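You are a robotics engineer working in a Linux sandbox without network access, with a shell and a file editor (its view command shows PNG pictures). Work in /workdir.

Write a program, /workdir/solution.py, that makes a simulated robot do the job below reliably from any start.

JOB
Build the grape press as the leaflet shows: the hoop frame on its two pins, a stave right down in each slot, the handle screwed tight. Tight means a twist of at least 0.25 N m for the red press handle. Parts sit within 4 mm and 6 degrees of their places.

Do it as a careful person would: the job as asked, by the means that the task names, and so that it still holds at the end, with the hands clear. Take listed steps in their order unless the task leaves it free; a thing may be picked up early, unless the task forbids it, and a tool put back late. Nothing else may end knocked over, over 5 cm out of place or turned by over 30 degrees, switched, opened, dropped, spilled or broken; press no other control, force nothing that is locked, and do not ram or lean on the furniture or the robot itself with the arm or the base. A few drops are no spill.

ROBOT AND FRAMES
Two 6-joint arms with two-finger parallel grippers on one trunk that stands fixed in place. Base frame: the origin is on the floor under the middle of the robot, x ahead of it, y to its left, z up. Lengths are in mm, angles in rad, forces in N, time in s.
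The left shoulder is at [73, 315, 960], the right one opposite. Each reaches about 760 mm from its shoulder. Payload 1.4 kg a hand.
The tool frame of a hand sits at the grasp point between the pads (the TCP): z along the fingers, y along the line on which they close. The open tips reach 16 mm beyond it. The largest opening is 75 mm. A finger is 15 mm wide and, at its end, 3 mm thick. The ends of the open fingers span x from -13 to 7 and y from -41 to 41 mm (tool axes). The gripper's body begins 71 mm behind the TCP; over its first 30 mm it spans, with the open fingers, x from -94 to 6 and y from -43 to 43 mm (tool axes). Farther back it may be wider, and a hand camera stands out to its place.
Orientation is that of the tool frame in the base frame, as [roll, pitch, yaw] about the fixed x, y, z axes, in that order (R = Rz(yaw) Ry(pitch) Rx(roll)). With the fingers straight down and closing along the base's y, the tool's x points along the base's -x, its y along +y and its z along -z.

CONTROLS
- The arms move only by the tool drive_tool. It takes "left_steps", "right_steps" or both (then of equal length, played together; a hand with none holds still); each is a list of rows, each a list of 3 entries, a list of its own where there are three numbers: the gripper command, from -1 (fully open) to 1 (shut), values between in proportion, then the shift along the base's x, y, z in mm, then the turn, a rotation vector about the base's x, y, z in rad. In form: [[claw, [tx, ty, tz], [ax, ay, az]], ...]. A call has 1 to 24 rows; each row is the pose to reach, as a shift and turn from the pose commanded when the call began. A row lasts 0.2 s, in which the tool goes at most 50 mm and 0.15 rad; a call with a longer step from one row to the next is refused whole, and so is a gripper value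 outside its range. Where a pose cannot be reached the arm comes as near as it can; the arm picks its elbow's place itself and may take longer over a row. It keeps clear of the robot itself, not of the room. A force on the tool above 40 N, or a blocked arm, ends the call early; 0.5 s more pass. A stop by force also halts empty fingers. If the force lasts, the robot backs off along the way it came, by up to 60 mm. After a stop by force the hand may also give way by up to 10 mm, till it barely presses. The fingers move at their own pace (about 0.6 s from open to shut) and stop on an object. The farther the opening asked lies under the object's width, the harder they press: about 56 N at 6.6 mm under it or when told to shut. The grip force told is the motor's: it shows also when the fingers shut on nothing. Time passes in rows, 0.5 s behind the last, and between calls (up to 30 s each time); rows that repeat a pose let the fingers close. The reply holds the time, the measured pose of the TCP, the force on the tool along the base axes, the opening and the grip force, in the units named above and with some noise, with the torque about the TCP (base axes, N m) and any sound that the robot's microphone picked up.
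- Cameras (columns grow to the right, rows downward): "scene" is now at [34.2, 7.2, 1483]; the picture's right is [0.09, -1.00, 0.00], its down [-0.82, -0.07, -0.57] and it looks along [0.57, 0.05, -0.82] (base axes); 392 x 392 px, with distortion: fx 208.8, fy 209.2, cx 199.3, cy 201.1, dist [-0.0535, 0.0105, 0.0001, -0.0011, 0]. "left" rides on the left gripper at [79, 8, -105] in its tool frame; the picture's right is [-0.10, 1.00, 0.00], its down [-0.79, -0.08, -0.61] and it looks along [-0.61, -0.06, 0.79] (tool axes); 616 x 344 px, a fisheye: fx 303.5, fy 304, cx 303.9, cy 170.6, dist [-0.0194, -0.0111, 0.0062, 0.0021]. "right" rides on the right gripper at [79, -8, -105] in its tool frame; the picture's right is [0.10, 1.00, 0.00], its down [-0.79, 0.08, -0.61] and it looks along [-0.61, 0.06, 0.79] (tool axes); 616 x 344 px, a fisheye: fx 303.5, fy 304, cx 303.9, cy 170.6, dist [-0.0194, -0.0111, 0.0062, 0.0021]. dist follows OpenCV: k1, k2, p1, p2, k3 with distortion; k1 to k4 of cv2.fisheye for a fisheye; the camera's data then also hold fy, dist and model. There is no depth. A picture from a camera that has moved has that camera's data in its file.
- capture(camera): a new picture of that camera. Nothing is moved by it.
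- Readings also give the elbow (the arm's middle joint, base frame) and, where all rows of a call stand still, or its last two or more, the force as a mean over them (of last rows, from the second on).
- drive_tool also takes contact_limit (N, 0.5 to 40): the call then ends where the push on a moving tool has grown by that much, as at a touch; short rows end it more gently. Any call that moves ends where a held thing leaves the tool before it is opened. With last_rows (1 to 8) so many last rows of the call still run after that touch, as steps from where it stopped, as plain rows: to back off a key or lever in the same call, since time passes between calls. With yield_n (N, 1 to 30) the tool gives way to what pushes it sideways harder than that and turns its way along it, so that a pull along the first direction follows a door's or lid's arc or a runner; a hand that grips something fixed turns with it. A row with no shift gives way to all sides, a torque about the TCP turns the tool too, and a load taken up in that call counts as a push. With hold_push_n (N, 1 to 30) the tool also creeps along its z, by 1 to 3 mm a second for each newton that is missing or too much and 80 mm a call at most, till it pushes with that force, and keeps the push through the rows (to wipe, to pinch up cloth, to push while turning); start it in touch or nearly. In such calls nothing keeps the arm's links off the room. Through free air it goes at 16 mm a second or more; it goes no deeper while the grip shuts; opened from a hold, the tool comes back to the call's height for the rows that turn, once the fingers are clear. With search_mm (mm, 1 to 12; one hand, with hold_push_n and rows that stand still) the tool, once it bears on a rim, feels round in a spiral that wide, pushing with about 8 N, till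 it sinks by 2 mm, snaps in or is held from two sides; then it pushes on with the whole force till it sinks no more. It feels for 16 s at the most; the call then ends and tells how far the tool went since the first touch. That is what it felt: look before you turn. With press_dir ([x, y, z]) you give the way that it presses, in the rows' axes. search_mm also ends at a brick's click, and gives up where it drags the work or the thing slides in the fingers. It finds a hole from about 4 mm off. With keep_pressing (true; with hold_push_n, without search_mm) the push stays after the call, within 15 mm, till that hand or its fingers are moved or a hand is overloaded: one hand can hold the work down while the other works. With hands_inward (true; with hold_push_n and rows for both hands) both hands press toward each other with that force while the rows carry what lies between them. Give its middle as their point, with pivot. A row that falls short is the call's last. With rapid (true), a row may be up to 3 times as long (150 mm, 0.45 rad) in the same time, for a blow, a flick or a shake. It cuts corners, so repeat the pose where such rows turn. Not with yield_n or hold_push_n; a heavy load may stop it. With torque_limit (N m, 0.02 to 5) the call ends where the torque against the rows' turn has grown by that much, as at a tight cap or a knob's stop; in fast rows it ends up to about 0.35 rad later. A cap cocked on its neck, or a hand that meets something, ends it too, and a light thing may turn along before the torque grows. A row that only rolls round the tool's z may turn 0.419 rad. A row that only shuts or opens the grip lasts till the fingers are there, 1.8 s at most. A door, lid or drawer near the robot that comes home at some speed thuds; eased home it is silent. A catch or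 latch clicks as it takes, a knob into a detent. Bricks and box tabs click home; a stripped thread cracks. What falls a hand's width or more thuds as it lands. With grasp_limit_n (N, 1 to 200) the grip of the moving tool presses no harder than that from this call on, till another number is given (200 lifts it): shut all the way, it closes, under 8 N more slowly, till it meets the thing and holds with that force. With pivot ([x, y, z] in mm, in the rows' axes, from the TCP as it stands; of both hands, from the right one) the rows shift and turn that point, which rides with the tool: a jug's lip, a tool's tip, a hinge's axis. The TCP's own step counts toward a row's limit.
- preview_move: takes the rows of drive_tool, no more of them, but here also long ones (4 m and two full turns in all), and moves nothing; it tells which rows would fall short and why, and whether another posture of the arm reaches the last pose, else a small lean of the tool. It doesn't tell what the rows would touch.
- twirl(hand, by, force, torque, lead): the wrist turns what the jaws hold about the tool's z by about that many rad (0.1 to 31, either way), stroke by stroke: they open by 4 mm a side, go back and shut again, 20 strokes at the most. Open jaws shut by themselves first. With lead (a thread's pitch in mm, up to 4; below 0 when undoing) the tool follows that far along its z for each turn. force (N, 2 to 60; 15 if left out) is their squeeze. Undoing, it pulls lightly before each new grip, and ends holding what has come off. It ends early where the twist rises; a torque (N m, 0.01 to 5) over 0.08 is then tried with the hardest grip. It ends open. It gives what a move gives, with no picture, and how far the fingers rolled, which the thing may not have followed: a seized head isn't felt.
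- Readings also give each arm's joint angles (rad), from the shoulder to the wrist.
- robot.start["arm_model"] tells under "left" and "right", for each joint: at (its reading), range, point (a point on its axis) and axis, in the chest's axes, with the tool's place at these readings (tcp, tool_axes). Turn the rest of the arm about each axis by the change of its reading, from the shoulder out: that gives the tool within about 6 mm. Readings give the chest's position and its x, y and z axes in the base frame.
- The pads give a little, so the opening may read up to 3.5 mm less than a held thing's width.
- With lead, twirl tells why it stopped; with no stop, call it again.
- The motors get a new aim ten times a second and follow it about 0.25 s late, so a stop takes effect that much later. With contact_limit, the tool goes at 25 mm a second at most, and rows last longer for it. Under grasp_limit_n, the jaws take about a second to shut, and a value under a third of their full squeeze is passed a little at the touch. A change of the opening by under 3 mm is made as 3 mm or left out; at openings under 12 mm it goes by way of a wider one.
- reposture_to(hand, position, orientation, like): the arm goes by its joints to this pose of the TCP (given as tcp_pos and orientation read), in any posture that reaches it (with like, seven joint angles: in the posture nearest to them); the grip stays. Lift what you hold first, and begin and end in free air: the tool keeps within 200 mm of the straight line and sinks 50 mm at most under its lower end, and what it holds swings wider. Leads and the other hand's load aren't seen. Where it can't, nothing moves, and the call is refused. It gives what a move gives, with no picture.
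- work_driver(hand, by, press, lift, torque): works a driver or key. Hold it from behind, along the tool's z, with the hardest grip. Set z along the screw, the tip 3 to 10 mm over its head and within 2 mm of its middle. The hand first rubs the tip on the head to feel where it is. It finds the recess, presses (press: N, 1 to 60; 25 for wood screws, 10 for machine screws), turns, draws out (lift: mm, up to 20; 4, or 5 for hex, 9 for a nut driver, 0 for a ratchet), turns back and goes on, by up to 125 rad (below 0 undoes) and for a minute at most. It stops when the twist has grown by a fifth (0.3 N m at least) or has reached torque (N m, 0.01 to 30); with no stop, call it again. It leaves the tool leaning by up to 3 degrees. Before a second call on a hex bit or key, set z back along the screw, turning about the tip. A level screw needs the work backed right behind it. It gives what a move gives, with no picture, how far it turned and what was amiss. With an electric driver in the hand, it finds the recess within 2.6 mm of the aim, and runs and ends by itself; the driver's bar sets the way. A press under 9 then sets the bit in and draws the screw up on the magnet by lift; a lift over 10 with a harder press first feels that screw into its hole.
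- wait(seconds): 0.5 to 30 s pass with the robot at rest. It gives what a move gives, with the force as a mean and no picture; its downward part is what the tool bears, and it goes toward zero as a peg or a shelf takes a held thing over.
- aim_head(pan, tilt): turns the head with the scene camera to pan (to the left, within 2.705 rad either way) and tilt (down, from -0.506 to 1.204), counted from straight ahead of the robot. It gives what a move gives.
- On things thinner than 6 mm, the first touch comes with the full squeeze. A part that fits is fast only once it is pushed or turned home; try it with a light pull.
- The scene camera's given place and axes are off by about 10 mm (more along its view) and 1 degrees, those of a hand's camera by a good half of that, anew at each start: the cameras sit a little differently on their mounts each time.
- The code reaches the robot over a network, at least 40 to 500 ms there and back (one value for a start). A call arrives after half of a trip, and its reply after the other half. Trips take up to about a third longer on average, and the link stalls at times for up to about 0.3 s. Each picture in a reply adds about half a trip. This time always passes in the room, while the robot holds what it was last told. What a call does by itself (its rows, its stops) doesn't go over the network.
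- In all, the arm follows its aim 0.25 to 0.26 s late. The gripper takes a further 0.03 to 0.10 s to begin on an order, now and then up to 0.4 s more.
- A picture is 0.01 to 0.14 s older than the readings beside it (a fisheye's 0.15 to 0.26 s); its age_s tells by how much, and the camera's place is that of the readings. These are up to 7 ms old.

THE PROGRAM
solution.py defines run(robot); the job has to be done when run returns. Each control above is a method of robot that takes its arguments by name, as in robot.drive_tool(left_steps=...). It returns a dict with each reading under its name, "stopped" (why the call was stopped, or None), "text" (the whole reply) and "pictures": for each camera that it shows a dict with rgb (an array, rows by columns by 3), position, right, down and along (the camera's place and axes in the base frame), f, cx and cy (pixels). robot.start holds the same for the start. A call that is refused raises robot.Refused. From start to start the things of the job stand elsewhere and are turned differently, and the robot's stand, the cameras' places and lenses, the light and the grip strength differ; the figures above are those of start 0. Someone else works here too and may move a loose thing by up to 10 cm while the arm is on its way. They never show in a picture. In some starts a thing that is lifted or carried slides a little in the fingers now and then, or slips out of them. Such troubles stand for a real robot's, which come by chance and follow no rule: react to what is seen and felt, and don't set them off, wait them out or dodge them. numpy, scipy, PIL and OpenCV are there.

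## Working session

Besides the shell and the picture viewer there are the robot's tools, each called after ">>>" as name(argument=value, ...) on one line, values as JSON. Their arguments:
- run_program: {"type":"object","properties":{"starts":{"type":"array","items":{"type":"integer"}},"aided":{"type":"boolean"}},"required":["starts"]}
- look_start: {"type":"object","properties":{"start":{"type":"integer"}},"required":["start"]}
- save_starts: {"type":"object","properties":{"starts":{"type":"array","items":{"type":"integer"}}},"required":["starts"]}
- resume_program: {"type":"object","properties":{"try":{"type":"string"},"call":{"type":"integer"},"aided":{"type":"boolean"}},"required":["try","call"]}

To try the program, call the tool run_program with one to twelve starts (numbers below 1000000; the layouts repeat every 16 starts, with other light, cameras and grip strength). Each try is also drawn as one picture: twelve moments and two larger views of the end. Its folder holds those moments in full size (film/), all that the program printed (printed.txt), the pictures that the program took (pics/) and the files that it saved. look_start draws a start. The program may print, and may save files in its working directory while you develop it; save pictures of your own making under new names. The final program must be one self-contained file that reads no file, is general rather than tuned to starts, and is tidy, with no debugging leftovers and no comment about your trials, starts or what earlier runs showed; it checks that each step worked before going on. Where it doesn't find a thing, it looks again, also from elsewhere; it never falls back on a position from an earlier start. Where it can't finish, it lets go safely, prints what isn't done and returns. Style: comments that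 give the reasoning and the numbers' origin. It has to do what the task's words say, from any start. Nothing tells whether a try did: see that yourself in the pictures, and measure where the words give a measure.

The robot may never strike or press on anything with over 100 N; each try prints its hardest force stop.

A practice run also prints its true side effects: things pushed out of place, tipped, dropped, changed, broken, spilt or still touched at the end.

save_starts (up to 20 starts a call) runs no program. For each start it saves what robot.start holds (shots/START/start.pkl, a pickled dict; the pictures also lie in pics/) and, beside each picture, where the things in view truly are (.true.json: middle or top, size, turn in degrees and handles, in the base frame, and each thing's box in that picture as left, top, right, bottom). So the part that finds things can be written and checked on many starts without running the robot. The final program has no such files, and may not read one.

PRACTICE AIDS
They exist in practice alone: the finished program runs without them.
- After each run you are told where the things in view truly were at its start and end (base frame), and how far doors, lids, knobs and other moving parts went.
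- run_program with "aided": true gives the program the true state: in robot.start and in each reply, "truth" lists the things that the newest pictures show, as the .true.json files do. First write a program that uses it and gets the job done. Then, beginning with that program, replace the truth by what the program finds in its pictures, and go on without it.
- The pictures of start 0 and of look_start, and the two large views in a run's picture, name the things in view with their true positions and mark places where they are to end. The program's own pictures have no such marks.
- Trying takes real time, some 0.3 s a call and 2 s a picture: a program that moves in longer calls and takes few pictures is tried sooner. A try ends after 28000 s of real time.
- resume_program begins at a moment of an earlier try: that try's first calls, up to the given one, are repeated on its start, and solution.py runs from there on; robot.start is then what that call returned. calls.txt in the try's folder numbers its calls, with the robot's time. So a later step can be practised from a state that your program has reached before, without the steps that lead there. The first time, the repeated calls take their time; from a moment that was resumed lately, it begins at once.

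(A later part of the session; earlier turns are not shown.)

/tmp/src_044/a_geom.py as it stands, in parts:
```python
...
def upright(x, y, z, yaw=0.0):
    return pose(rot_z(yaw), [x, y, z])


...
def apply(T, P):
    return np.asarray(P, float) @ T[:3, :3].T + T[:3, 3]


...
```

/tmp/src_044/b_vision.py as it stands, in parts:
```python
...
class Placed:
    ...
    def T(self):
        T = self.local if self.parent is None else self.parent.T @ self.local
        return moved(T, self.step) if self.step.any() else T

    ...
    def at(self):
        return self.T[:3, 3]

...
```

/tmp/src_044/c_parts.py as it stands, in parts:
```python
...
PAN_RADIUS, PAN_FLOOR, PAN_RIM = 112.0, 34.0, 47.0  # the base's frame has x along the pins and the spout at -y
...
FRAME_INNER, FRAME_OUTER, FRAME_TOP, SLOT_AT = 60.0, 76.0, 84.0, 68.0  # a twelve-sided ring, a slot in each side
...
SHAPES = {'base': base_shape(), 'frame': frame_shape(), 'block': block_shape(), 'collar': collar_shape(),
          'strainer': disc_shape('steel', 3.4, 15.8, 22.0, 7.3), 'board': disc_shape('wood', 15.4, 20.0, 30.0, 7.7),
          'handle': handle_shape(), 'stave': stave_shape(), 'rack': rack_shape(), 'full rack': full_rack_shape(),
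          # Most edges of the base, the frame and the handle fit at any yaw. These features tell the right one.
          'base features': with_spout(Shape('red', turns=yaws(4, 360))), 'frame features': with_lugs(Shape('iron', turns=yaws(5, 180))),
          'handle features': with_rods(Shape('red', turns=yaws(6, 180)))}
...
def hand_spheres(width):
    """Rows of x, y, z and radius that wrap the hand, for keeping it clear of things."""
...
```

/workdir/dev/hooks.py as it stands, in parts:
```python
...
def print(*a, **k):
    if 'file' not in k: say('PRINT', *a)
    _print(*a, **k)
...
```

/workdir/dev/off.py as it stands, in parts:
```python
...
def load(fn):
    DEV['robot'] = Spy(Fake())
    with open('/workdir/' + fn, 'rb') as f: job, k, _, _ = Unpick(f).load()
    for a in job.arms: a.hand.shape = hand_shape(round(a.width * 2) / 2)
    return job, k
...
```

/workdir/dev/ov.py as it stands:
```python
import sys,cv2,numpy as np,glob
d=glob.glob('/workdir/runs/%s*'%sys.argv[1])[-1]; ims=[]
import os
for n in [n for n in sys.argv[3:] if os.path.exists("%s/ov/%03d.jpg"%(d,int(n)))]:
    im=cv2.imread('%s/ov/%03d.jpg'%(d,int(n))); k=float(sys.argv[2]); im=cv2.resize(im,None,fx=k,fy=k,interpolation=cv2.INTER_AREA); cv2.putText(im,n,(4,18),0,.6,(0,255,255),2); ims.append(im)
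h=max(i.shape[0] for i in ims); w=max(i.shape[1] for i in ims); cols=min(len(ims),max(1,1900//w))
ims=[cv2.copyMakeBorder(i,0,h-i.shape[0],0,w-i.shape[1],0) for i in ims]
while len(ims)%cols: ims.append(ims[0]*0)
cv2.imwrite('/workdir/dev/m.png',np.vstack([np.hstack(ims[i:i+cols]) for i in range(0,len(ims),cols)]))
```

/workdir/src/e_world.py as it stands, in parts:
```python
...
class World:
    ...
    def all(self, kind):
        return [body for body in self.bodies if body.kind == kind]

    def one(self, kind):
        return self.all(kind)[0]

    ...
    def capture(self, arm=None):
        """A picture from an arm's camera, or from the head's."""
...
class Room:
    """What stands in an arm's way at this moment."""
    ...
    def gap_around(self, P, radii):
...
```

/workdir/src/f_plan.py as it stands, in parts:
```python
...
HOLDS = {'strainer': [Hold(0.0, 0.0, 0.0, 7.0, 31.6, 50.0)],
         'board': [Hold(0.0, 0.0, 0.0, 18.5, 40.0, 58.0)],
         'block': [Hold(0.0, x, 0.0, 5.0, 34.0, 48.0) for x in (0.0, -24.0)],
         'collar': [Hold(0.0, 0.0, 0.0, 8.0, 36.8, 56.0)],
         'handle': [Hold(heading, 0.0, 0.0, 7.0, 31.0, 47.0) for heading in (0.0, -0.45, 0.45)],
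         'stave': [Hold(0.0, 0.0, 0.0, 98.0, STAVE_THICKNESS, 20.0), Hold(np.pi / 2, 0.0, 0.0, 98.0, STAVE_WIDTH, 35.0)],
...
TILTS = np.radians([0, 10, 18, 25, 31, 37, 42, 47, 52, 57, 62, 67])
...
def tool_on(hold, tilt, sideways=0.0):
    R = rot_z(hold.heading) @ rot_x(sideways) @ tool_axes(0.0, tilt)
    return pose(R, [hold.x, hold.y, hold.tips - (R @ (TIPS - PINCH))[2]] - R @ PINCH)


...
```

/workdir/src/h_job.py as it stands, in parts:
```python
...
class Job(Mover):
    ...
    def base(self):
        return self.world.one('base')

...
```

```bash
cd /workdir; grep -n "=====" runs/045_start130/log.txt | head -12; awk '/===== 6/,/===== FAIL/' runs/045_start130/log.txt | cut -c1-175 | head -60
```

```text
1:   0.0 c0 ===== 0 survey
21:  56.5 c18 ===== 1 base
54: 135.3 c57 ===== 2 strainer
73: 179.9 c79 ===== 3 board
92: 222.1 c100 ===== 4 block 1
111: 261.2 c122 ===== 5 block 2
130: 314.2 c147 ===== 6 block 3
149: 359.1 c170 ===== 7 frame
198: 456.9 c222 ===== 8 blocks in line
258: 625.1 c293 ===== FAIL
 314.2 c147 ===== 6 block 3
 314.2 c147 grip block left hold [ 0.  0.  0.  5. 34. 48.] tilt 25 turns 0 180 0.1s
 324.9 c149   settle left 2 at [379.1 582.3 817.1] miss [ 2.3 -0.8  0.4] [ 3.4 -5.5 -1.8] lag [-4.4 -0.3  1.4 -6.8  0.4  3.9]
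 324.9 c150 look 32 left bloc:1.00/109(0.8,0.1)
 327.6 c151   settle left 1 at [381.4 581.3 784.9] miss [-0.3 -0.1 -0.4] [-1.6  2.5  1.9] lag [-0.   1.5 -1.6  3.2  1.2  1.6]
 327.6 c152 look 33 left bloc:0.97/130(0.7,0.0)
 329.7 c153   settle left 1 at [382.5 583.  785.9] miss [-1.6 -1.4 -1.4] [-0.4  5.1  1. ] lag [-1.3 -0.6  7.1 -2.3  3.7  0.9]
 331.1 c154   slide [ -0.  -0. -22.] short [-0.6 -1.  -1.3] F [0.0, 0.5, 0.6] lag [-0.   1.6  3.  -1.8 -2.7 -2.1]
 332.4 c155   grip 0.0 -> 33.3 at [381.5 582.5 763.7]
 334.2 c156   slide [ 0.  0. 55.] short [ 0.4 -1.1 -0.4] F [0.2, -0.1, -1.7] lag [-1.6  0.   1.7 -0.9 -4.1 -5.3]
 334.2 c157 look 34 left bloc:0.95/103(0.5,0.5)
 345.2 c159   settle left 2 at [435.2  45.4 954.6] miss [ 0.7  0.9 -1. ] [-2.9  3.9  0.5] lag [ 4.1  3.  -0.3  0.3 -5.1 -2.8]
 345.2 c160 look 35 left base:0.77/197(0.4,0.1) bloc:0.92/103(0.2,0.2)
 349.4 c162   settle left 2 at [435.8  46.9 954.3] miss [ 0.2 -0.5 -0.6] [1.  5.1 3.2] lag [-0.3  6.6 -8.9  5.5 -0.8  4.2]
 352.1 c164   slide [ -0.  -0. -26.] short [ 0.2 -0.6  0.1] F [0.1, -0.7, -0.2] lag [-0.2 -4.   7.  -8.9 -1.7  2.8]
 354.8 c166   slide [ -0.  -0. -40.] short [ 0.1 -1.1 -0. ] F [1.6, -0.3, 0.4] lag [-2.3 -1.4  2.8 -5.4  0.6 -1.5]
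 357.1 c168   grip 48.0 -> 48.3 at [437.6  45.8 890. ]
 359.1 c170 look 36 left base:0.74>>0.84/212(1.8,0.7) handl:0.72/155(3.2,0.1) coll:0.83/88(0.2,0.0) bloc:0.94/79(1.1,0.5)
 359.1 c170 MISFIT block high 0.4 tilt 0.4 turn 0.2 xy [-0.5  0. ]
 359.1 c170 ===== 7 frame
 359.1 c171   orient base False -95 -> -95 0.21 vs 0.13 0.3s
 359.1 c171 look 37 left base:0.74>>0.84/294(2.2,0.2) handl:0.70/155(1.5,0.0) coll:0.88/88(0.4,0.1)
 365.9 c172   settle left 1 at [379.6  72.  968.5] miss [ 2.1  2.8 -0.4] [ 2.4 -2.   2.1] lag [-0.4 -2.   3.1 -4.2  4.2  0.9]
 365.9 c173   orient base False -95 -> -95 0.00 vs 0.00 0.4s
 365.9 c173 look 38 left hand:0.92/100(0.1,0.1) base:0.71/731(1.9,0.2) fram:0.58/490(1.3,0.2) handl:0.80/150(0.9,0.1) coll:0.79/89(0.5,0.1)
 370.4 c174   settle left 1 at [384.7 110.2 956.6] miss [-0.5 -0.9 -1.4] [-0.5 -2.  -4.1] lag [-3.4 -1.8  8.  -8.6  0.2  0.7]
 370.4 c175   orient base True -95 -> -96 0.70 vs 0.00 0.6s
 370.4 c175 look 39 left hand:0.94/100(0.1,0.1) base:0.73/707(1.2,0.1) handl:0.86/78(0.5,0.1) base:0.73/708(0.2,0.0)
 370.4 c176 look 40 left hand:0.94/100(0.0,0.1) base:0.73/708(0.0,0.0) handl:0.86/78(0.2,0.0)
 376.8 c177   settle left 1 at [483.4 312.7 907.9] miss [ 0.7 -0.1 -1.3] [ 0.  -4.3 -1.7] lag [-0.6 -1.5  7.4 -9.7 -0.9 -0.7]
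 376.8 c178   orient frame True 0 -> 82 0.60 vs 0.08 0.5s
 376.8 c178 look 41 left hand:0.94/100(0.0,0.1) fram:0.49/940(0.5,0.1) base:0.86/352(0.7,0.1) fram:0.73/986(0.6,0.1)
 376.8 c178 grip frame left hold [-1.  58.9 34.  63.  16.  28. ] tilt 10 turns 0 0 0.0s
 376.8 c178 grip frame left hold [  4.2 -58.9  34.   63.   16.   28. ] tilt 10 turns 0 0 0.1s
 382.4 c179   settle left 1 at [493.6 260.7 876.1] miss [-0.6  1.7 -1.2] [-4.6  6.6 -1.3] lag [ 5.4  3.9 -1.5  4.  -6.3 -5.4]
 382.4 c180 look 42 left rack:0.80>>0.87/45(1.2,0.2) fram:0.87/737(1.0,0.1) base:0.82/987(0.5,0.2)
 385.5 c181   settle left 1 at [492.4 262.6 849.5] miss [ 0.7 -0.1  0.4] [-1.5 -0.3  0.2] lag [ 0.3  2.  -4.8  2.4 -1.2  0.3]
 385.5 c182 look 43 left rack:0.91/75(1.0,0.4) fram:0.85/751(0.3,0.0) base:0.72/845(0.2,0.0) handl:0.93/42(0.3,0.0)
 388.1 c183   settle left 1 at [492.  262.9 848.6] miss [ 0.9 -0.4  1.2] [-1.3 -2.3 -2. ] lag [-0.3 -0.1 -5.   2.7 -1.3 -1.5]
 390.6 c185   slide [ -0.  -0. -30.] short [ 0.2 -0.3 -0.1] F [0.3, 0.0, 0.8] lag [-1.2 -2.6  4.9 -6.1  1.5 -0.5]
 391.9 c186   grip 0.0 -> 16.8 at [491.7 262.7 819.6]
 393.7 c187   slide [ 0.  0. 55.] short [ 1.3 -1.3  3.3] F [0.3, -0.5, -4.5] lag [-0.6 -6.4 -2.6 -0.5 -4.7  1.3]
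 393.7 c188 look 44 left rack:0.81>>0.88/73(2.4,0.2) base:0.81/979(0.8,0.2) fram:0.81/723(1.3,0.9)
 402.7 c190   settle left 2 at [426.3 529.4 852.1] miss [-0.6  0.3 -2.4] [-2.5  6.8  0.5] lag [-0.5  1.1  2.1  1.5  3.1  0. ]
 402.7 c191 look 45 left fram:0.81/726(0.2,0.1)
 404.9 c192   settle left 1 at [426.3 529.6 851. ] miss [-0.5  0.1 -1.3] [-3.4  2.3 -2.1] lag [ 1.2  3.4 -0.6  0.8 -2.2 -3. ]
 407.6 c194   slide [ -0.  -0. -26.] short [ 2.8 -0.2  2. ] F [-1.2, -0.7, -3.6] lag [-3.6 -1.7 -5.6 -1.  -1.  -0.7]
 408.6 c195   slide [-0. -0. -4.] short [ 0.9 -0.9 -1. ] F [-0.8, 0.5, -3.9] lag [-2.6  1.4  1.5 -3.9 -0.4  0.6]
 410.9 c197   grip 28.0 -> 27.7 at [425.7 528.9 819.4]
 412.6 c199 look 46 left fram:0.87/766(1.0,0.3)
 412.6 c199 grip frame left hold [ 2.1 58.9 34.  63.  16.  28. ] tilt 10 turns 0 180 0.3s
 421.2 c201   settle left 2 at [316.6 572.4 872.9] miss [ 1.2  0.4 -0.3] [ 4.9  0.  -2.6] lag [-2.3  2.1  0.4 -5.4  3.3 -0.5]
 421.2 c202 look 47 left fram:0.79/859(0.8,0.3) rack:0.93/209(2.1,0.1)
 424.0 c203   settle left 1 at [317.9 572.  846.6] miss [0.2 0.1 1. ] [0.6 2.  4.9] lag [-1.3  0.9 -5.5  7.   2.4  5.9]
 424.0 c204 look 48 left fram:0.80/830(0.8,0.2) rack:0.93/134(0.4,0.0)
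 426.4 c205   settle left 1 at [317.8 572.2 845.7] miss [-0.1  0.   1.9] [2.4 2.3 3.2] lag [-1.7 -2.2 -4.3  7.9  3.9  4.6]
 428.9 c207   slide [ -0.  -0. -30.] short [-1.7 -1.5 -1.1] F [0.5, 0.3, 0.9] lag [-3.2  3.5 -0.1  8.8  5.9  0.6]
 429.9 c208   grip 0.0 -> 18.5 at [319.4 576.  821.2]
 431.8 c209   slide [ 0.  0. 55.] short [ 1.2 -2.8  0.7] F [-0.3, 0.6, -4.5] lag [-5.1 -9.1  8.3 -3.6 -7.  -5.1]
 431.8 c210 look 49 left fram:0.33>>0.73/761(5.0,6.7)
```

```bash
cd /workdir && sed -n '190,215p' runs/045_start130/log.txt | cut -c1-175; grep "MISFIT block" runs/045_start130/log.txt; python dev/ov.py 045_start130 0.5 48 49 50 51 52 53
```

```text
 441.1 c212   settle left 2 at [ 413.8  108.9 1011.1] miss [ 0.6 -0.8  2.1] [-5.6 -5.9 -1.7] lag [-0.  -3.  -3.3 -1.3 -1.3 -1.9]
 441.1 c213 look 50 left base:0.78/326(2.5,0.3) rack:0.76/1601(1.9,0.2) handl:0.72/109(0.9,0.1) fram:0.81/763(0.1,0.1)
 444.2 c214   settle left 1 at [ 416.1  107.6 1014.7] miss [-1.3  0.5 -1.4] [ 2.9  7.2 -1.6] lag [ 0.   0.4  3.7  3.2 -1.8 -1.4]
 446.1 c215   slide [ -0.  -0. -26.] short [ 1.2 -0.7 -1.2] F [1.1, -0.2, -3.2] lag [  1.2  -3.4  10.4 -15.6  -1.9  -4.3]
 451.4 c218   slide [  -0.   -0. -131.] short [ 1.   0.4 -2.4] F [-1.6, 1.1, 0.6] lag [ 1.4  8.7 -3.1 -2.2  1.7  0.7]
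 453.7 c220   grip 21.5 -> 21.5 at [413.7 110.5 858.8]
 456.9 c222 look 51 left base:0.52/590(0.5,0.1) rack:0.76/1613(0.4,0.1) handl:0.73/153(1.3,0.1) fram:0.73/638(1.4,0.7)
 456.9 c222 MISFIT frame high -1.3 tilt 0.7 turn 0.1 xy [-0.2 -0.1]
 456.9 c222 ===== 8 blocks in line
 456.9 c223 look 52 left base:0.66/1113(0.0,0.0) rack:0.76/1613(0.1,0.0) handl:0.73/153(0.3,0.0) !bloc:0.13/111(0.0,0.0)
 470.0 c225   settle left 2 at [372.2  85.6 965.6] miss [ 1.1  0.  -0.9] [-0.7  2.1  2.7] lag [ 1.4  5.8 -2.7 -0.7 -1.8 -0.4]
 470.0 c226 look 53 left hand:0.93/100(0.0,0.0) base:0.56/1057(1.5,0.2) handl:0.81/151(0.5,0.1) !bloc:0.29/92(0.0,0.0)
 474.1 c227   settle left 1 at [396.1 106.1 964.7] miss [-1.1  0.6 -0. ] [-0.   3.4 -1.3] lag [ 0.5 -1.7  1.4  2.8 -2.  -1.6]
 474.1 c228 look 54 left hand:0.95/100(0.0,0.0) base:0.51/987(0.6,0.0) handl:0.79/111(0.2,0.0) !bloc:0.18/101(0.0,0.0)
 479.4 c229   settle left 1 at [362.4  57.4 965.7] miss [-0.9  0.3 -1. ] [ 0.5 -3.9 -1. ] lag [-2.9 -5.7 11.3 -8.9  3.3  0.3]
 479.4 c230 look 55 left hand:0.95/100(0.0,0.0) base:0.57/987(0.9,0.1) rack:0.87/47(0.2,0.0) handl:0.87/152(1.0,0.1) coll:0.81/88(0.3,0.1) !bloc:0.23/78(0.0,0.0)
 479.4 c230 PRINT blocks in line: the block is not to be seen where it should be
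 488.4 c234 look 56 scene rack:0.71/1845(0.3,0.0) base:0.69/1615(0.1,0.0) handl:0.87/151(0.0,0.0) coll:0.84/90(0.1,0.0)
 488.4 c235 look 57 left hand:0.96/100(0.0,0.0) rack:0.83/869(1.8,0.2) !bloc:0.00/0(0.0,0.0)
 497.3 c237   settle left 2 at [374.2  83.6 967. ] miss [-0.7  1.9 -2.2] [5.2 2.3 1.6] lag [ 1.8 -2.3 10.2 -4.5  2.3 -1.3]
 497.3 c238 look 58 left hand:0.96/100(0.0,0.0) base:0.55/1012(1.0,0.1) handl:0.83/151(0.3,0.0) !bloc:0.26/92(0.0,0.0)
 501.3 c239   settle left 1 at [395.4 106.  965.3] miss [-0.3  0.5 -0.5] [-4.5  3.6  0.9] lag [ 3.2 -0.9  3.1 -1.9 -5.7 -0.4]
 501.3 c240 look 59 left hand:0.96/100(0.0,0.0) base:0.53/1001(0.7,0.1) handl:0.75/105(0.2,0.0) !bloc:0.19/100(0.0,0.0)
 506.6 c241   settle left 1 at [362.3  57.9 965.1] miss [-0.6 -0.3 -0.4] [-3.3 -0.2  0.1] lag [-0.9 -3.1  5.1 -4.8 -2.3  1.4]
 506.6 c242 look 60 left hand:0.95/100(0.0,0.0) base:0.53/988(0.6,0.1) rack:0.89/45(0.1,0.0) handl:0.87/152(0.7,0.1) coll:0.77/88(0.2,0.0) !bloc:0.36/78(0.0,0.0)
 506.6 c242 PRINT blocks in line: the block is not to be seen where it should be
 261.2 c122 MISFIT block high 0.7 tilt 0.8 turn 1.8 xy [0.1 0.8]
 314.2 c147 MISFIT block high 1.1 tilt 0.4 turn 1.1 xy [ 0.4 -0.3]
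 359.1 c170 MISFIT block high 0.4 tilt 0.4 turn 0.2 xy [-0.5  0. ]
```

View /workdir/dev/m.png

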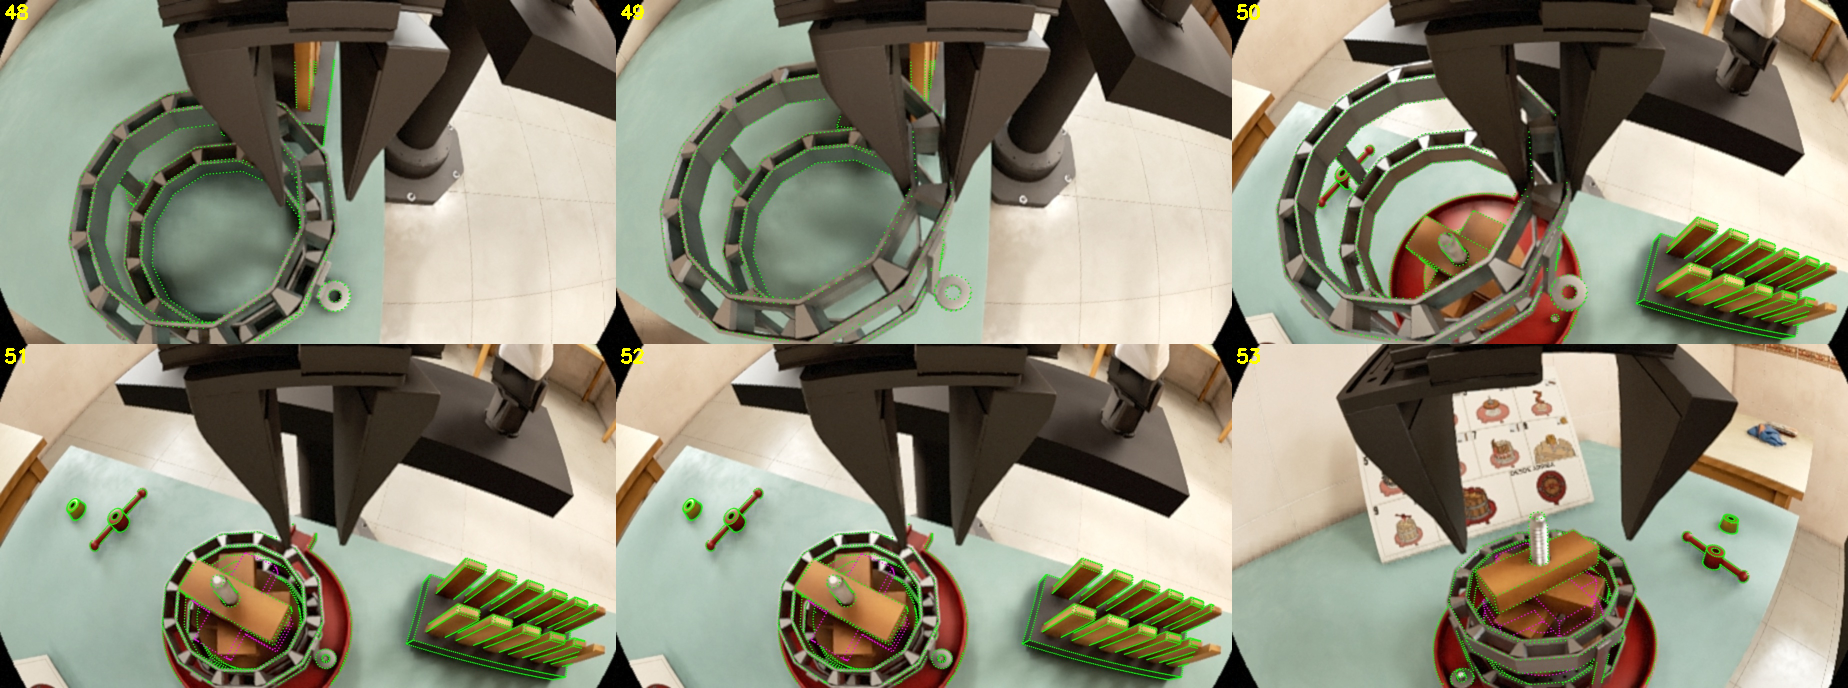

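```bash
cd /workdir && python - <<'E'
import cv2,numpy as np
ims=[]
for n,(x,y) in ((31,(620,430)),(35,(620,430)),(36,(620,430)),(39,(620,470)),(50,(480,480))):
    im=cv2.imread('runs/045_start130/ov/%03d.jpg'%n); y=min(y,688-190); c=im[y-190:y+190,x-190:x+190].copy(); cv2.putText(c,str(n),(5,25),0,0.9,(0,255,255),2); ims.append(c)
cv2.imwrite('dev/m.png',np.hstack(ims))
E
sed -n '120,129p' runs/045_start130/log.txt | cut -c1-175
```

```text
 293.8 c135   slide [ 0.  0. 55.] short [-1.5 -1.   2.4] F [0.2, -0.4, -0.3] lag [-3.  -5.5  1.   1.7 -2.  -2.7]
 293.8 c136 look 29 left handl:0.86/118(1.2,0.1) bloc:0.91/101(0.7,0.2)
 302.2 c138   settle left 2 at [425.2  43.1 950. ] miss [ 1.9 -0.5  1.3] [ 0.8 -5.3  2.3] lag [ -0.3   4.8 -13.9   4.2   3.8   1.5]
 302.2 c139 look 30 left base:0.82/335(0.4,0.1) fram:0.55/944(1.4,0.2) handl:0.89/128(1.1,0.1) coll:1.00/46(0.3,0.1) bloc:0.84/101(0.2,0.3)
 304.8 c140   settle left 1 at [426.7  43.1 951.8] miss [ 0.4 -0.3 -0.6] [ 0.4 -2.8  1.1] lag [-0.8 -0.1  2.9 -4.6  2.4  1.7]
 306.7 c141   slide [ -0.  -0. -26.] short [ 0.3 -1.   0.8] F [1.9, -1.1, -0.1] lag [-2.  -1.3 -0.5 -2.6  2.   2.4]
 309.6 c143   slide [ -0.  -0. -56.] short [ 0.7 -1.6  1.4] F [0.7, -0.1, 0.5] lag [ -1.1   4.6 -13.3   8.5  -2.4  -1.5]
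 311.9 c145   grip 48.0 -> 48.2 at [428.9  42.9 871.7]
 314.2 c147 look 31 left base:0.74/328(0.5,0.1) fram:0.55/930(0.6,0.1) handl:0.90/121(0.4,0.1) coll:1.00/29(0.4,0.1) bloc:0.90/82(1.3,1.1)
 314.2 c147 MISFIT block high 1.1 tilt 0.4 turn 1.1 xy [ 0.4 -0.3]
```

View /workdir/dev/m.png

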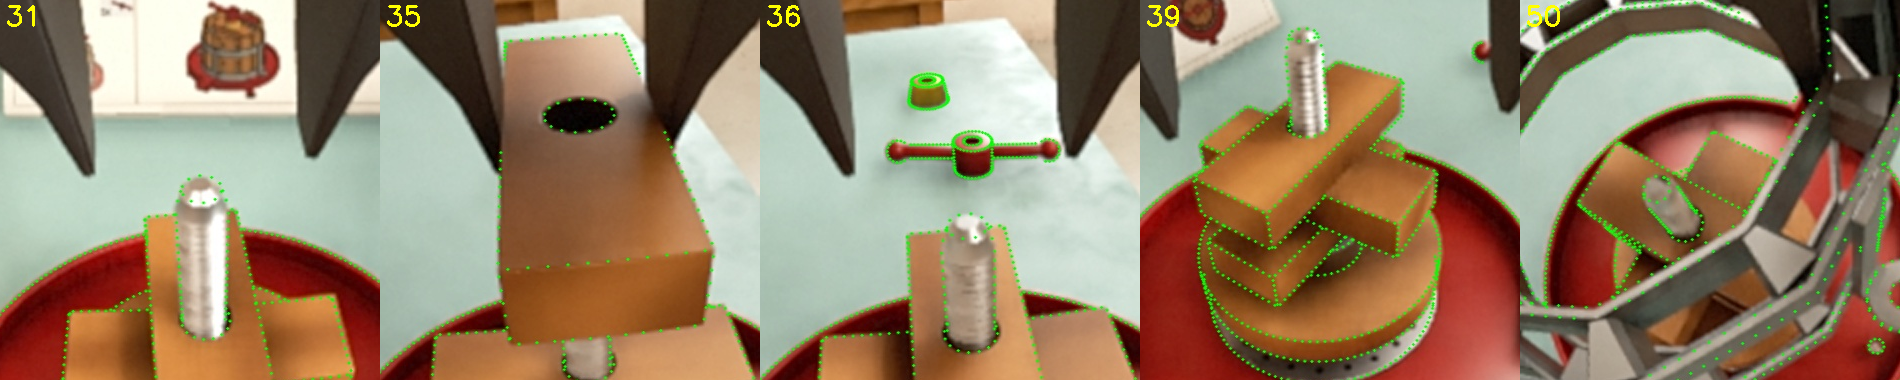

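```bash
cd /workdir && sed -n '213,223p' runs/045_start130/calls.txt | cut -c1-260; grep -n "^FINGER" -A3 src/c_parts.py; grep -n "'block'" src/c_parts.py
```

```text
213 441.2 s capture
214 444.2 s drive_tool
215 446.1 s drive_tool
216 449.7 s drive_tool
217 450.6 s drive_tool
218 451.4 s drive_tool
219 452.5 s drive_tool
220 453.7 s drive_tool
221 456.9 s drive_tool
222 457.1 s capture
223 461.0 s capture
160:FINGER = np.array([[16.0, 2.3, -6.8], [-10.8, 7.1, -25.1], [-50.0, 22.3, -51.8], [-62.0, 22.3, -60.0]])
161-CAMERA = np.array([79.0, 0.0, -105.0])
162-PINCH = np.array([-1.5, 0.0, 8.0])  # the spot of the pads that takes things: near the tips, for the parts are low
163-TIPS = np.array([7.0, 0.0, 16.0])  # the corner that is lowest when the fingers lean
15:WEIGHTS = {'strainer': 1.0, 'board': 1.3, 'block': 0.4, 'frame': 4.0, 'stave': 0.2, 'collar': 1.4, 'handle': 1.2}
152:SHAPES = {'base': base_shape(), 'frame': frame_shape(), 'block': block_shape(), 'collar': collar_shape(),
```

```bash
cd /workdir && cat > solution.py <<'E'
def run(robot):
    def show(tag, r):
        c = robot.capture(camera='scene')
        out = []
        for t in c['truth']:
            if any(k in t['name'] for k in ('block', 'board', 'frame')):
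                out.append('%s z%.0f y%.0f t%s' % (t['name'].split()[-1], t['centre'][2], t[[k for k in t if 'turn' in k or 'yaw' in k][0]], t.get('tilt')))
        print(tag, r['left_tcp_pos'], r['left_force'], '; '.join(out))
    for n in (6, 2, 1, 1, 1, 1, 1):
        r = robot.drive_tool(left_steps=[[1, [0, 0, -10.2 * (k + 1)], [0, 0, 0]] for k in range(n)]); show(n, r)
    robot.capture(camera='left')
    r = robot.drive_tool(left_steps=[[1 - 2 * 21.5 / 75, [0, 0, -8], [0, 0, 0]]] * 2); show('open', r)
    robot.capture(camera='left')
    for n in (1, 1, 2):
        r = robot.drive_tool(left_steps=[[1 - 2 * 21.5 / 75, [0, 0, 15 * (k + 1)], [0, 0, 0]] for k in range(n)]); show(n, r)
E
```

```text
(no output)
```

>>> resume_program(try="045_start130", call=215, aided=true)

```text
start 130: the program ran to its end; ended at 460 s after 24 calls; force stops 0; side effects: none; picture: runs/046_start130/film.png
truly, at the start (base frame, mm): grape press base middle [494.0, 52.0, 830.0], turned -96.0 degrees; steel strainer middle [563.0, -190.0, 751.0], turned -117.0 degrees; round pressing board middle [544.0, -385.0, 755.0], turned 178.0 degrees; pressing block middle [306.0, 70.0, 749.0], turned -83.0 degrees; pressing block middle [443.0, -150.0, 749.0], turned -101.0 degrees; pressing block middle [308.0, -155.0, 749.0], turned -89.0 degrees; brass thrust collar middle [406.0, -384.0, 751.0], turned -57.0 degrees; slotted hoop frame middle [544.0, 310.0, 782.0], turned -98.0 degrees; oak stave middle [340.0, 461.0, 802.0], turned -92.0 degrees; oak stave middle [338.0, 419.0, 802.0], turned -92.0 degrees; oak stave middle [337.0, 377.0, 802.0], turned -92.0 degrees; oak stave middle [335.0, 335.0, 802.0], turned -92.0 degrees; oak stave middle [334.0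, 293.0, 802.0], turned -92.0 degrees; oak stave middle [332.0, 251.0, 802.0], turned -92.0 degrees; oak stave middle [392.0, 459.0, 802.0], turned -92.0 degrees; oak stave middle [390.0, 417.0, 802.0], turned -92.0 degrees
truly, at the end (base frame, mm): grape press base middle [434.0, 41.0, 830.0], turned -96.0 degrees; steel strainer middle [444.0, 39.0, 785.0], turned -94.0 degrees; round pressing board middle [444.0, 39.0, 811.0], turned -135.0 degrees; pressing block middle [446.0, 38.0, 871.0], turned -98.0 degrees; pressing block middle [445.0, 40.0, 835.0], turned -96.0 degrees; pressing block middle [445.0, 40.0, 853.0], turned -4.0 degrees; brass thrust collar middle [406.0, -384.0, 751.0], turned -57.0 degrees; slotted hoop frame middle [445.0, 39.0, 816.0], turned -96.0 degrees; oak stave middle [338.0, 419.0, 802.0], turned -92.0 degrees; oak stave middle [337.0, 377.0, 802.0], turned -92.0 degrees; oak stave middle [335.0, 335.0, 802.0], turned -92.0 degrees; oak stave middle [334.0, 293.0, 802.0], turned -92.0 degrees; oak stave middle [332.0, 251.0, 802.0], turned -92.0 degrees; oak stave middle [392.0, 459.0, 802.0], turned -92.0 degrees; oak stave middle [390.0, 417.0, 802.0], turned -92.0 degrees; oak stave middle [389.0, 375.0, 802.0], turned -92.0 degrees
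6 [421.4, 110.2, 929.7] [0.7, -0.8, -3.2] board z811 y-136 t0; block z871 y-95 t0; block z835 y-97 t0; block z853 y-5 t0; frame z887 y-95 t0
2 [420.5, 110.6, 912.7] [-0.8, 0.3, -3.6] board z811 y-136 t0; block z871 y-95 t0; block z835 y-97 t0; block z853 y-5 t0; frame z871 y-95 t0
1 [420.8, 111.2, 905.7] [-0.1, -0.4, -4.3] board z811 y-136 t0; block z871 y-95 t0; block z835 y-97 t0; block z853 y-5 t0; frame z864 y-95 t1
1 [420.9, 110.7, 896.5] [0.1, -0.2, -3.4] board z811 y-136 t0; block z871 y-95 t0; block z835 y-97 t0; block z853 y-5 t0; frame z855 y-95 t1
1 [421.1, 109.6, 887.6] [-0.5, -0.6, -2.4] board z811 y-135 t0; block z871 y-94 t0; block z835 y-96 t0; block z853 y-4 t0; frame z847 y-95 t1
1 [421.8, 109.7, 876.8] [0.3, -0.3, -3.3] board z811 y-135 t0; block z871 y-94 t0; block z835 y-96 t0; block z853 y-4 t0; frame z836 y-95 t1
1 [422.7, 108.8, 869.3] [-1.6, -0.7, -1.1] board z811 y-135 t0; block z871 y-94 t0; block z835 y-96 t0; block z853 y-4 t0; frame z830 y-95 t2
open [430.3, 106.4, 869.7] [0.2, 0.7, 1.3] board z811 y-135 t0; block z871 y-98 t0; block z835 y-96 t0; block z853 y-4 t0; frame z816 y-96 t0
1 [430.9, 106.8, 875.7] [0.0, -0.4, -0.9] board z811 y-135 t0; block z871 y-98 t0; block z835 y-96 t0; block z853 y-4 t0; frame z816 y-96 t0
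1 [432.4, 106.1, 891.6] [-0.6, -0.5, -0.9] board z811 y-135 t0; block z871 y-98 t0; block z835 y-96 t0; block z853 y-4 t0; frame z816 y-96 t0
2 [433.5, 106.8, 920.9] [0.1, -0.6, -1.2] board z811 y-135 t0; block z871 y-98 t0; block z835 y-96 t0; block z853 y-4 t0; frame z816 y-96 t0
```

```bash
cd /workdir && cat > /tmp/q2.py <<'E'
import sys; sys.path.insert(0,'/workdir/dev')
import off; from off import *
job=load('runs/045_start130/ck07.pkl'); job=job[0] if isinstance(job,tuple) else job
w=job.world; print(SHAPES['block'].box, FRAME_TOP)
for b,k in zip(sorted(w.all('block'),key=lambda b:b.at[2]),range(3)): b.local=upright(0,0,86+18*k,k*np.pi/2)
room=Room(w,w.arms[0],ignore=[w.one('frame'),w.one('rack'),*w.arms])
for h in HOLDS['frame']:
    print('%4.0f %4.0f'%(np.degrees(np.arctan2(h.y,h.x)),np.degrees(h.heading)),end=' | ')
    for wd in (16,22,28):
        S=hand_spheres(wd)
        print(' '.join('%4.1f'%room.gap_around(apply(job.base.T@upright(0,0,PAN_FLOOR)@tool_on(h,t),S[:,:3]),S[:,3]) for t in TILTS[[0,1,2,4,6,8]]),end=' | ')
    print()
E
python /tmp/q2.py; for d in runs/045_* runs/041_*; do awk '/===== 7/,/===== 9/' $d/log.txt | awk '/grip frame/{g=$0} /grip 0.0 ->/{w=$6} /MISFIT block/{m=m" "$10} END{sub(/.*hold/,"",g); print g,"w",w,"turns",m}'; done
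```

```text
[[-48. -17.   0.]
 [ 48.  17.  18.]] 84.0
  30  -60 | -0.6  0.7  1.6  3.2  4.4  5.7 | -3.0 -0.8 -1.0  0.6  2.9  4.2 | -3.0 -2.3 -2.6 -2.0  1.4  3.3 | 
  30  120 | -0.5  0.3 -0.9 -0.6  0.5  1.5 | -2.0 -2.3 -2.8 -1.7 -0.7 -1.1 | -3.0 -3.6 -2.8 -2.9 -3.3 -3.7 | 
  60  -30 |  2.2  3.7  4.2  2.8  3.4  3.4 |  1.0  1.1  2.2  1.3  1.1  1.3 | -0.2 -1.0 -0.4 -0.3 -0.4 -1.3 | 
  60  150 |  3.2  3.8  3.6  4.2  3.8  3.4 |  1.7  1.2  2.1  2.3  2.0  1.6 | -0.4 -1.1  0.6 -0.3  0.6  1.2 | 
 120   30 |  3.2  3.8  3.6  4.2  3.8  3.4 |  1.7  1.2  2.1  2.3  2.0  1.6 | -0.4 -1.1  0.6 -0.3  0.6  1.2 | 
 120  210 |  2.2  3.7  4.2  2.8  3.4  3.4 |  1.0  1.1  2.2  1.3  1.1  1.3 | -0.2 -1.0 -0.4 -0.3 -0.4 -1.3 | 
 150   60 | -0.5  0.3 -0.9 -0.6  0.5  1.5 | -2.0 -2.3 -2.8 -1.7 -0.7 -1.1 | -3.0 -3.6 -2.8 -2.9 -3.3 -3.7 | 
 150  240 | -0.6  0.7  1.6  3.2  4.4  5.7 | -3.0 -0.8 -1.0  0.6  2.9  4.2 | -3.0 -2.3 -2.6 -2.0  1.4  3.3 | 
 [  4.2 -58.9  34.   63.   16.   28. ] tilt 42 turns 180 180 0.2s w 16.5 turns  0.1 0.3
 [ 2.1 58.9 34.  63.  16.  28. ] tilt 10 turns 0 180 0.3s w 18.5 turns 
 [  4.2 -58.9  34.   63.   16.   28. ] tilt 47 turns 0 180 0.2s w 16.8 turns  1.0 1.0
 [  4.2 -58.9  34.   63.   16.   28. ] tilt 47 turns 0 180 0.4s w 16.6 turns  0.4 1.9
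 [-1.  58.9 34.  63.  16.  28. ] tilt 42 turns 0 180 0.4s w 16.9 turns  0.2 1.6
 [  0.5 -34.   58.9  63.   16.   28. ] tilt 52 turns 180 0 0.5s w 18.4 turns  0.9 1.2
 [-1.  58.9 34.  63.  16.  28. ] tilt 47 turns 180 180 0.4s w 17.8 turns  1.4 0.9
 [-1.  58.9 34.  63.  16.  28. ] tilt 47 turns 0 180 0.3s w 18.4 turns  0.6 2.1
 [-1.  58.9 34.  63.  16.  28. ] tilt 52 turns 180 180 0.2s w 16.8 turns  0.7 0.2
 [  3.7 -34.   58.9  63.   16.   28. ] tilt 10 turns 0 180 0.5s w 18.5 turns  2.5 0.5
 [  4.2 -58.9  34.   63.   16.   28. ] tilt 37 turns 180 180 0.2s w 16.5 turns  0.2 2.2
 [ 2.6 34.  58.9 63.  16.  28. ] tilt 31 turns 180 0 0.2s w 16.9 turns  2.2 2.4 5.9 0.9 0.5
 [-1.  58.9 34.  63.  16.  28. ] tilt 42 turns 0 180 0.2s w 16.4 turns  2.7 0.5
 [  4.2 -58.9  34.   63.   16.   28. ] tilt 37 turns 180 180 0.2s w 16.6 turns  0.5 4.1 0.2
 [-1.  58.9 34.  63.  16.  28. ] tilt 42 turns 0 180 0.2s w 16.6 turns  1.5 0.2
 [  4.2 -58.9  34.   63.   16.   28. ] tilt 52 turns 0 0 0.2s w 18.4 turns  1.2 0.3
 [-1.  58.9 34.  63.  16.  28. ] tilt 18 turns 0 0 0.0s w  turns 
 [  0.5 -34.   58.9  63.   16.   28. ] tilt 31 turns 180 0 0.3s w 16.6 turns  1.9 0.4
 [-1.  58.9 34.  63.  16.  28. ] tilt 42 turns 0 180 0.3s w 16.8 turns  0.2 1.3
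 w  turns 
 [  4.2 -58.9  34.   63.   16.   28. ] tilt 42 turns 0 180 0.3s w 16.6 turns  1.5 0.3
 [  4.2 -58.9  34.   63.   16.   28. ] tilt 42 turns 0 180 0.3s w 16.5 turns  0.7 2.1
 [  4.2 -58.9  34.   63.   16.   28. ] tilt 42 turns 0 180 0.3s w 16.6 turns  0.5 0.7
 [  4.2 -58.9  34.   63.   16.   28. ] tilt 42 turns 180 180 0.2s w 16.6 turns  1.1 3.7 0.9
```

```bash
cd /workdir && awk '/===== 7/,/===== 8/' runs/045_start131/log.txt | grep -v "settle" | sed 's/lag .*//' | cut -c1-150 | awk 'NR<=34 || /PRINT|orient|MISFIT|grip/'
```

```text
 527.4 c229 ===== 7 frame
 527.4 c230   orient base True -89 -> -89 0.23 vs 0.00 0.6s
 527.4 c230 look 51 left base:0.82/312(0.1,0.0) coll:0.96/52(0.4,0.1) base:0.82/312(0.1,1.5)
 527.4 c231 look 52 left base:0.82/312(0.0,0.0) coll:0.96/51(0.2,0.1)
 539.0 c234   orient frame True 2 -> 106 0.52 vs 0.03 0.6s
 539.0 c234 look 53 left hand:0.96/96(0.1,0.1) fram:0.51/961(2.1,0.2) base:0.91/93(0.8,0.1) fram:0.73/997(0.7,0.2)
 539.0 c234 grip frame left hold [-1.  58.9 34.  63.  16.  28. ] tilt 31 turns 0 0 0.0s
 539.0 c234 grip frame left hold [-0.5 34.  58.9 63.  16.  28. ] tilt 47 turns 0 0 0.1s
 547.2 c236 look 54 left rack:0.84/605(0.4,0.2) fram:0.77/616(0.9,0.2)
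 550.6 c238 look 55 left rack:0.85/623(0.5,0.1) fram:0.68/630(0.9,0.0)
 557.6 c241   slide [ -0.  -0. -30.] short [-0.1  0.  -1.7] F [-1.2, 0.0, -0.4] 
 559.1 c242   grip 0.0 -> 16.8 at [616.5 376.4 819.4]
 561.4 c243   slide [ 0.  0. 55.] short [-1.2 -0.7  0.7] F [-0.1, -0.3, -4.7] 
 561.4 c244 look 56 left rack:0.85/556(1.7,0.1) fram:0.72/721(1.6,0.6)
 572.8 c247 look 57 left fram:0.66>>0.73/707(1.2,0.4)
 578.7 c250   slide [ -0.  -0. -26.] short [ 3.1 -0.5  3.2] F [-2.6, -2.4, -3.9] 
 581.2 c252   slide [-0. -0. -4.] short [ 1.8 -1.2 -0.2] F [-1.5, -2.9, -1.0] 
 584.3 c254   grip 28.0 -> 27.7 at [510.8 684.2 819.8]
 586.2 c256 look 58 left fram:0.75/616(1.5,0.2)
 586.2 c256 grip frame left hold [  4.2 -58.9  34.   63.   16.   28. ] tilt 47 turns 180 180 0.2s
 595.2 c259 look 59 left fram:0.85/589(1.7,0.4)
 598.4 c261 look 60 left fram:0.85/588(0.2,0.1)
 603.0 c263   slide [ -0.  -0. -30.] short [ 1.1  0.  -1.1] F [-1.8, -1.3, 1.2] 
 604.5 c264   grip 0.0 -> 16.8 at [570.9 598.3 819.6]
 606.8 c265   slide [ 0.  0. 55.] short [-0.8 -1.1  2.2] F [0.5, -0.8, -4.9] 
 606.8 c266 look 61 left fram:0.74/703(2.0,0.9)
 617.7 c269 look 62 left handl:0.85/140(4.7,0.3) fram:0.72/703(0.1,0.0)
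 622.6 c271   slide [ -0.  -0. -26.] short [ 0.4 -0.1 -1.6] F [0.5, -0.7, -3.6] 
 627.6 c273   slide [  -0.   -0. -131.] short [-10.1   4.6 -28.8] F [-3.4, -0.7, 8.6] 
 629.3 c274   slide [ 0.  0. 30.] short [-3.2 -0.6  1.2] F [0.2, 0.6, -5.2] 
 629.3 c275 look 63 left base:0.45>>0.56/268(2.6,2.7) handl:0.86/124(1.5,0.1) coll:1.00/89(0.5,0.1) fram:0.22>>0.80/537(8.9,5.5)
 646.3 c284   slide [ -0.  -0. -30.] short [ -2.5   0.5 -11.5] F [-4.3, 2.0, 6.5] 
 648.0 c285   slide [ 0.  0. 30.] short [-0.9 -1.5  0.9] F [-0.7, 0.1, -4.7] 
 648.0 c286 look 64 left base:0.55>>0.62/227(1.5,1.3) handl:0.87/119(1.7,0.1) coll:0.96/89(0.5,0.1) fram:0.42>>0.83/546(2.1,1.4)
 695.0 c315 PRINT frame: the frame does not go on its pins
 718.7 c325   grip 28.0 -> 27.7 at [569.6 599.5 820.2]
 736.4 c333   orient base False -88 -> -88 0.00 vs 0.00 0.3s
 741.0 c335   orient base True -88 -> -88 0.56 vs 0.00 0.6s
 741.0 c335 grip frame left hold [  4.2 -58.9  34.   63.   16.   28. ] tilt 47 turns 0 180 0.2s
 760.4 c343   grip 0.0 -> 16.8 at [569.4 599.1 820.2]
 844.5 c390 PRINT frame: the frame does not go on its pins
 868.3 c400   grip 28.0 -> 27.7 at [568.7 598.7 818.7]
 885.5 c408   orient base False -89 -> -89 0.00 vs 0.00 0.3s
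 890.2 c410   orient base True -89 -> -89 0.54 vs 0.03 0.6s
 890.2 c410 grip frame left hold [  4.2 -58.9  34.   63.   16.   28. ] tilt 47 turns 0 180 0.2s
 913.8 c421   grip 0.0 -> 16.8 at [567.9 598.4 817.1]
 972.5 c453   grip 21.5 -> 21.8 at [480.1  55.6 852.7]
 982.5 c457 MISFIT frame high -0.6 tilt 0.2 turn 0.8 xy [0.4 0.3]
```

```bash
cd /workdir && awk '/===== 7/,/===== 8/' runs/045_start131/log.txt | awk '$1>765' | grep -v "settle\|0.  0. 30" | sed 's/lag .*//' | cut -c1-150 | awk '/look|slide/' | sed -n '1,6p;22,40p'; python dev/ov.py 045_start131 0.5 62 63 64
```

```text
 773.3 c348 look 78 left handl:0.85/140(2.2,0.2) fram:0.72/706(0.1,0.0)
 779.3 c351   slide [ -0.  -0. -26.] short [ 1.  -1.2  2. ] F [-0.9, 0.8, -4.3] 
 784.4 c353   slide [  -0.   -0. -131.] short [ -2.3   0.3 -13. ] F [-6.0, 3.5, 8.0] 
 786.1 c355 look 79 left base:0.69/275(1.0,0.2) handl:0.83/124(0.2,0.0) coll:0.99/89(0.1,0.0) fram:0.70/566(0.1,0.1)
 792.7 c358   slide [ -0.  -0. -30.] short [ -1.4   1.5 -12.4] F [-6.4, 1.7, 7.6] 
 794.4 c360 look 80 left base:0.66>>0.73/264(0.9,1.4) handl:0.84/125(1.4,0.1) coll:0.96/89(0.2,0.0) fram:0.70/569(0.1,0.0)
 885.5 c408 look 89 left hand:0.97/96(0.0,0.1) rack:0.90/208(1.0,0.1) base:0.75/747(1.2,0.1) coll:0.96/90(0.1,0.0)
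 890.2 c410 look 90 left hand:0.96/96(0.0,0.0) base:0.75/759(0.7,0.1) coll:0.98/65(0.5,0.1) base:0.74/762(0.1,0.6)
 900.3 c413 look 91 left fram:0.86/584(1.2,0.1)
 904.5 c416 look 92 left fram:0.84/587(0.6,0.1)
 912.3 c420   slide [ -0.  -0. -30.] short [2.5 0.7 2.5] F [-0.2, 0.8, 0.1] 
 916.1 c422   slide [ 0.  0. 55.] short [ 0.7 -1.4  2.5] F [1.3, 1.0, -5.1] 
 916.1 c423 look 93 left fram:0.70/698(3.5,1.6)
 926.7 c426 look 94 left handl:0.87/140(1.7,0.1) fram:0.70/699(0.1,0.0)
 932.7 c429   slide [ -0.  -0. -26.] short [ 1.5 -2.1  2.3] F [-0.6, -0.6, -3.6] 
 938.8 c432   slide [  -0.   -0. -131.] short [  0.2  -1.  -11.8] F [-6.5, 3.3, 5.8] 
 940.5 c434 look 95 left base:0.73/243(0.7,0.1) handl:0.85/125(0.1,0.0) coll:0.99/89(0.1,0.0) fram:0.71/569(0.1,0.0)
 950.1 c439   slide [ -0.  -0. -30.] short [  0.6  -0.4 -10.6] F [-6.1, 4.4, 7.7] 
 951.8 c441 look 96 left base:0.69/255(0.1,0.1) handl:0.87/125(0.4,0.0) coll:0.99/89(0.1,0.0) fram:0.69/568(0.1,0.0)
 958.3 c444   slide [ -0.  -0. -30.] short [ -1.6   1.2 -12.6] F [-6.3, 3.4, 7.9] 
 960.0 c446 look 97 left base:0.67/260(0.3,0.1) handl:0.86/125(0.3,0.0) coll:1.00/89(0.1,0.0) fram:0.68/565(0.1,0.0)
 969.7 c451   slide [ -0.  -0. -30.] short [ 1.7 -0.4  0. ] F [-2.5, -1.2, -1.7] 
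 975.9 c455 look 98 left handl:0.85/141(3.2,0.3) !fram:0.00/0(0.0,0.0)
 982.5 c457 look 99 left hand:0.89/96(0.1,0.0) rack:0.89/201(0.7,0.1) base:0.58/510(0.8,0.1) coll:0.96/90(0.3,0.0) fram:0.76/641(0.9,0.8)
```

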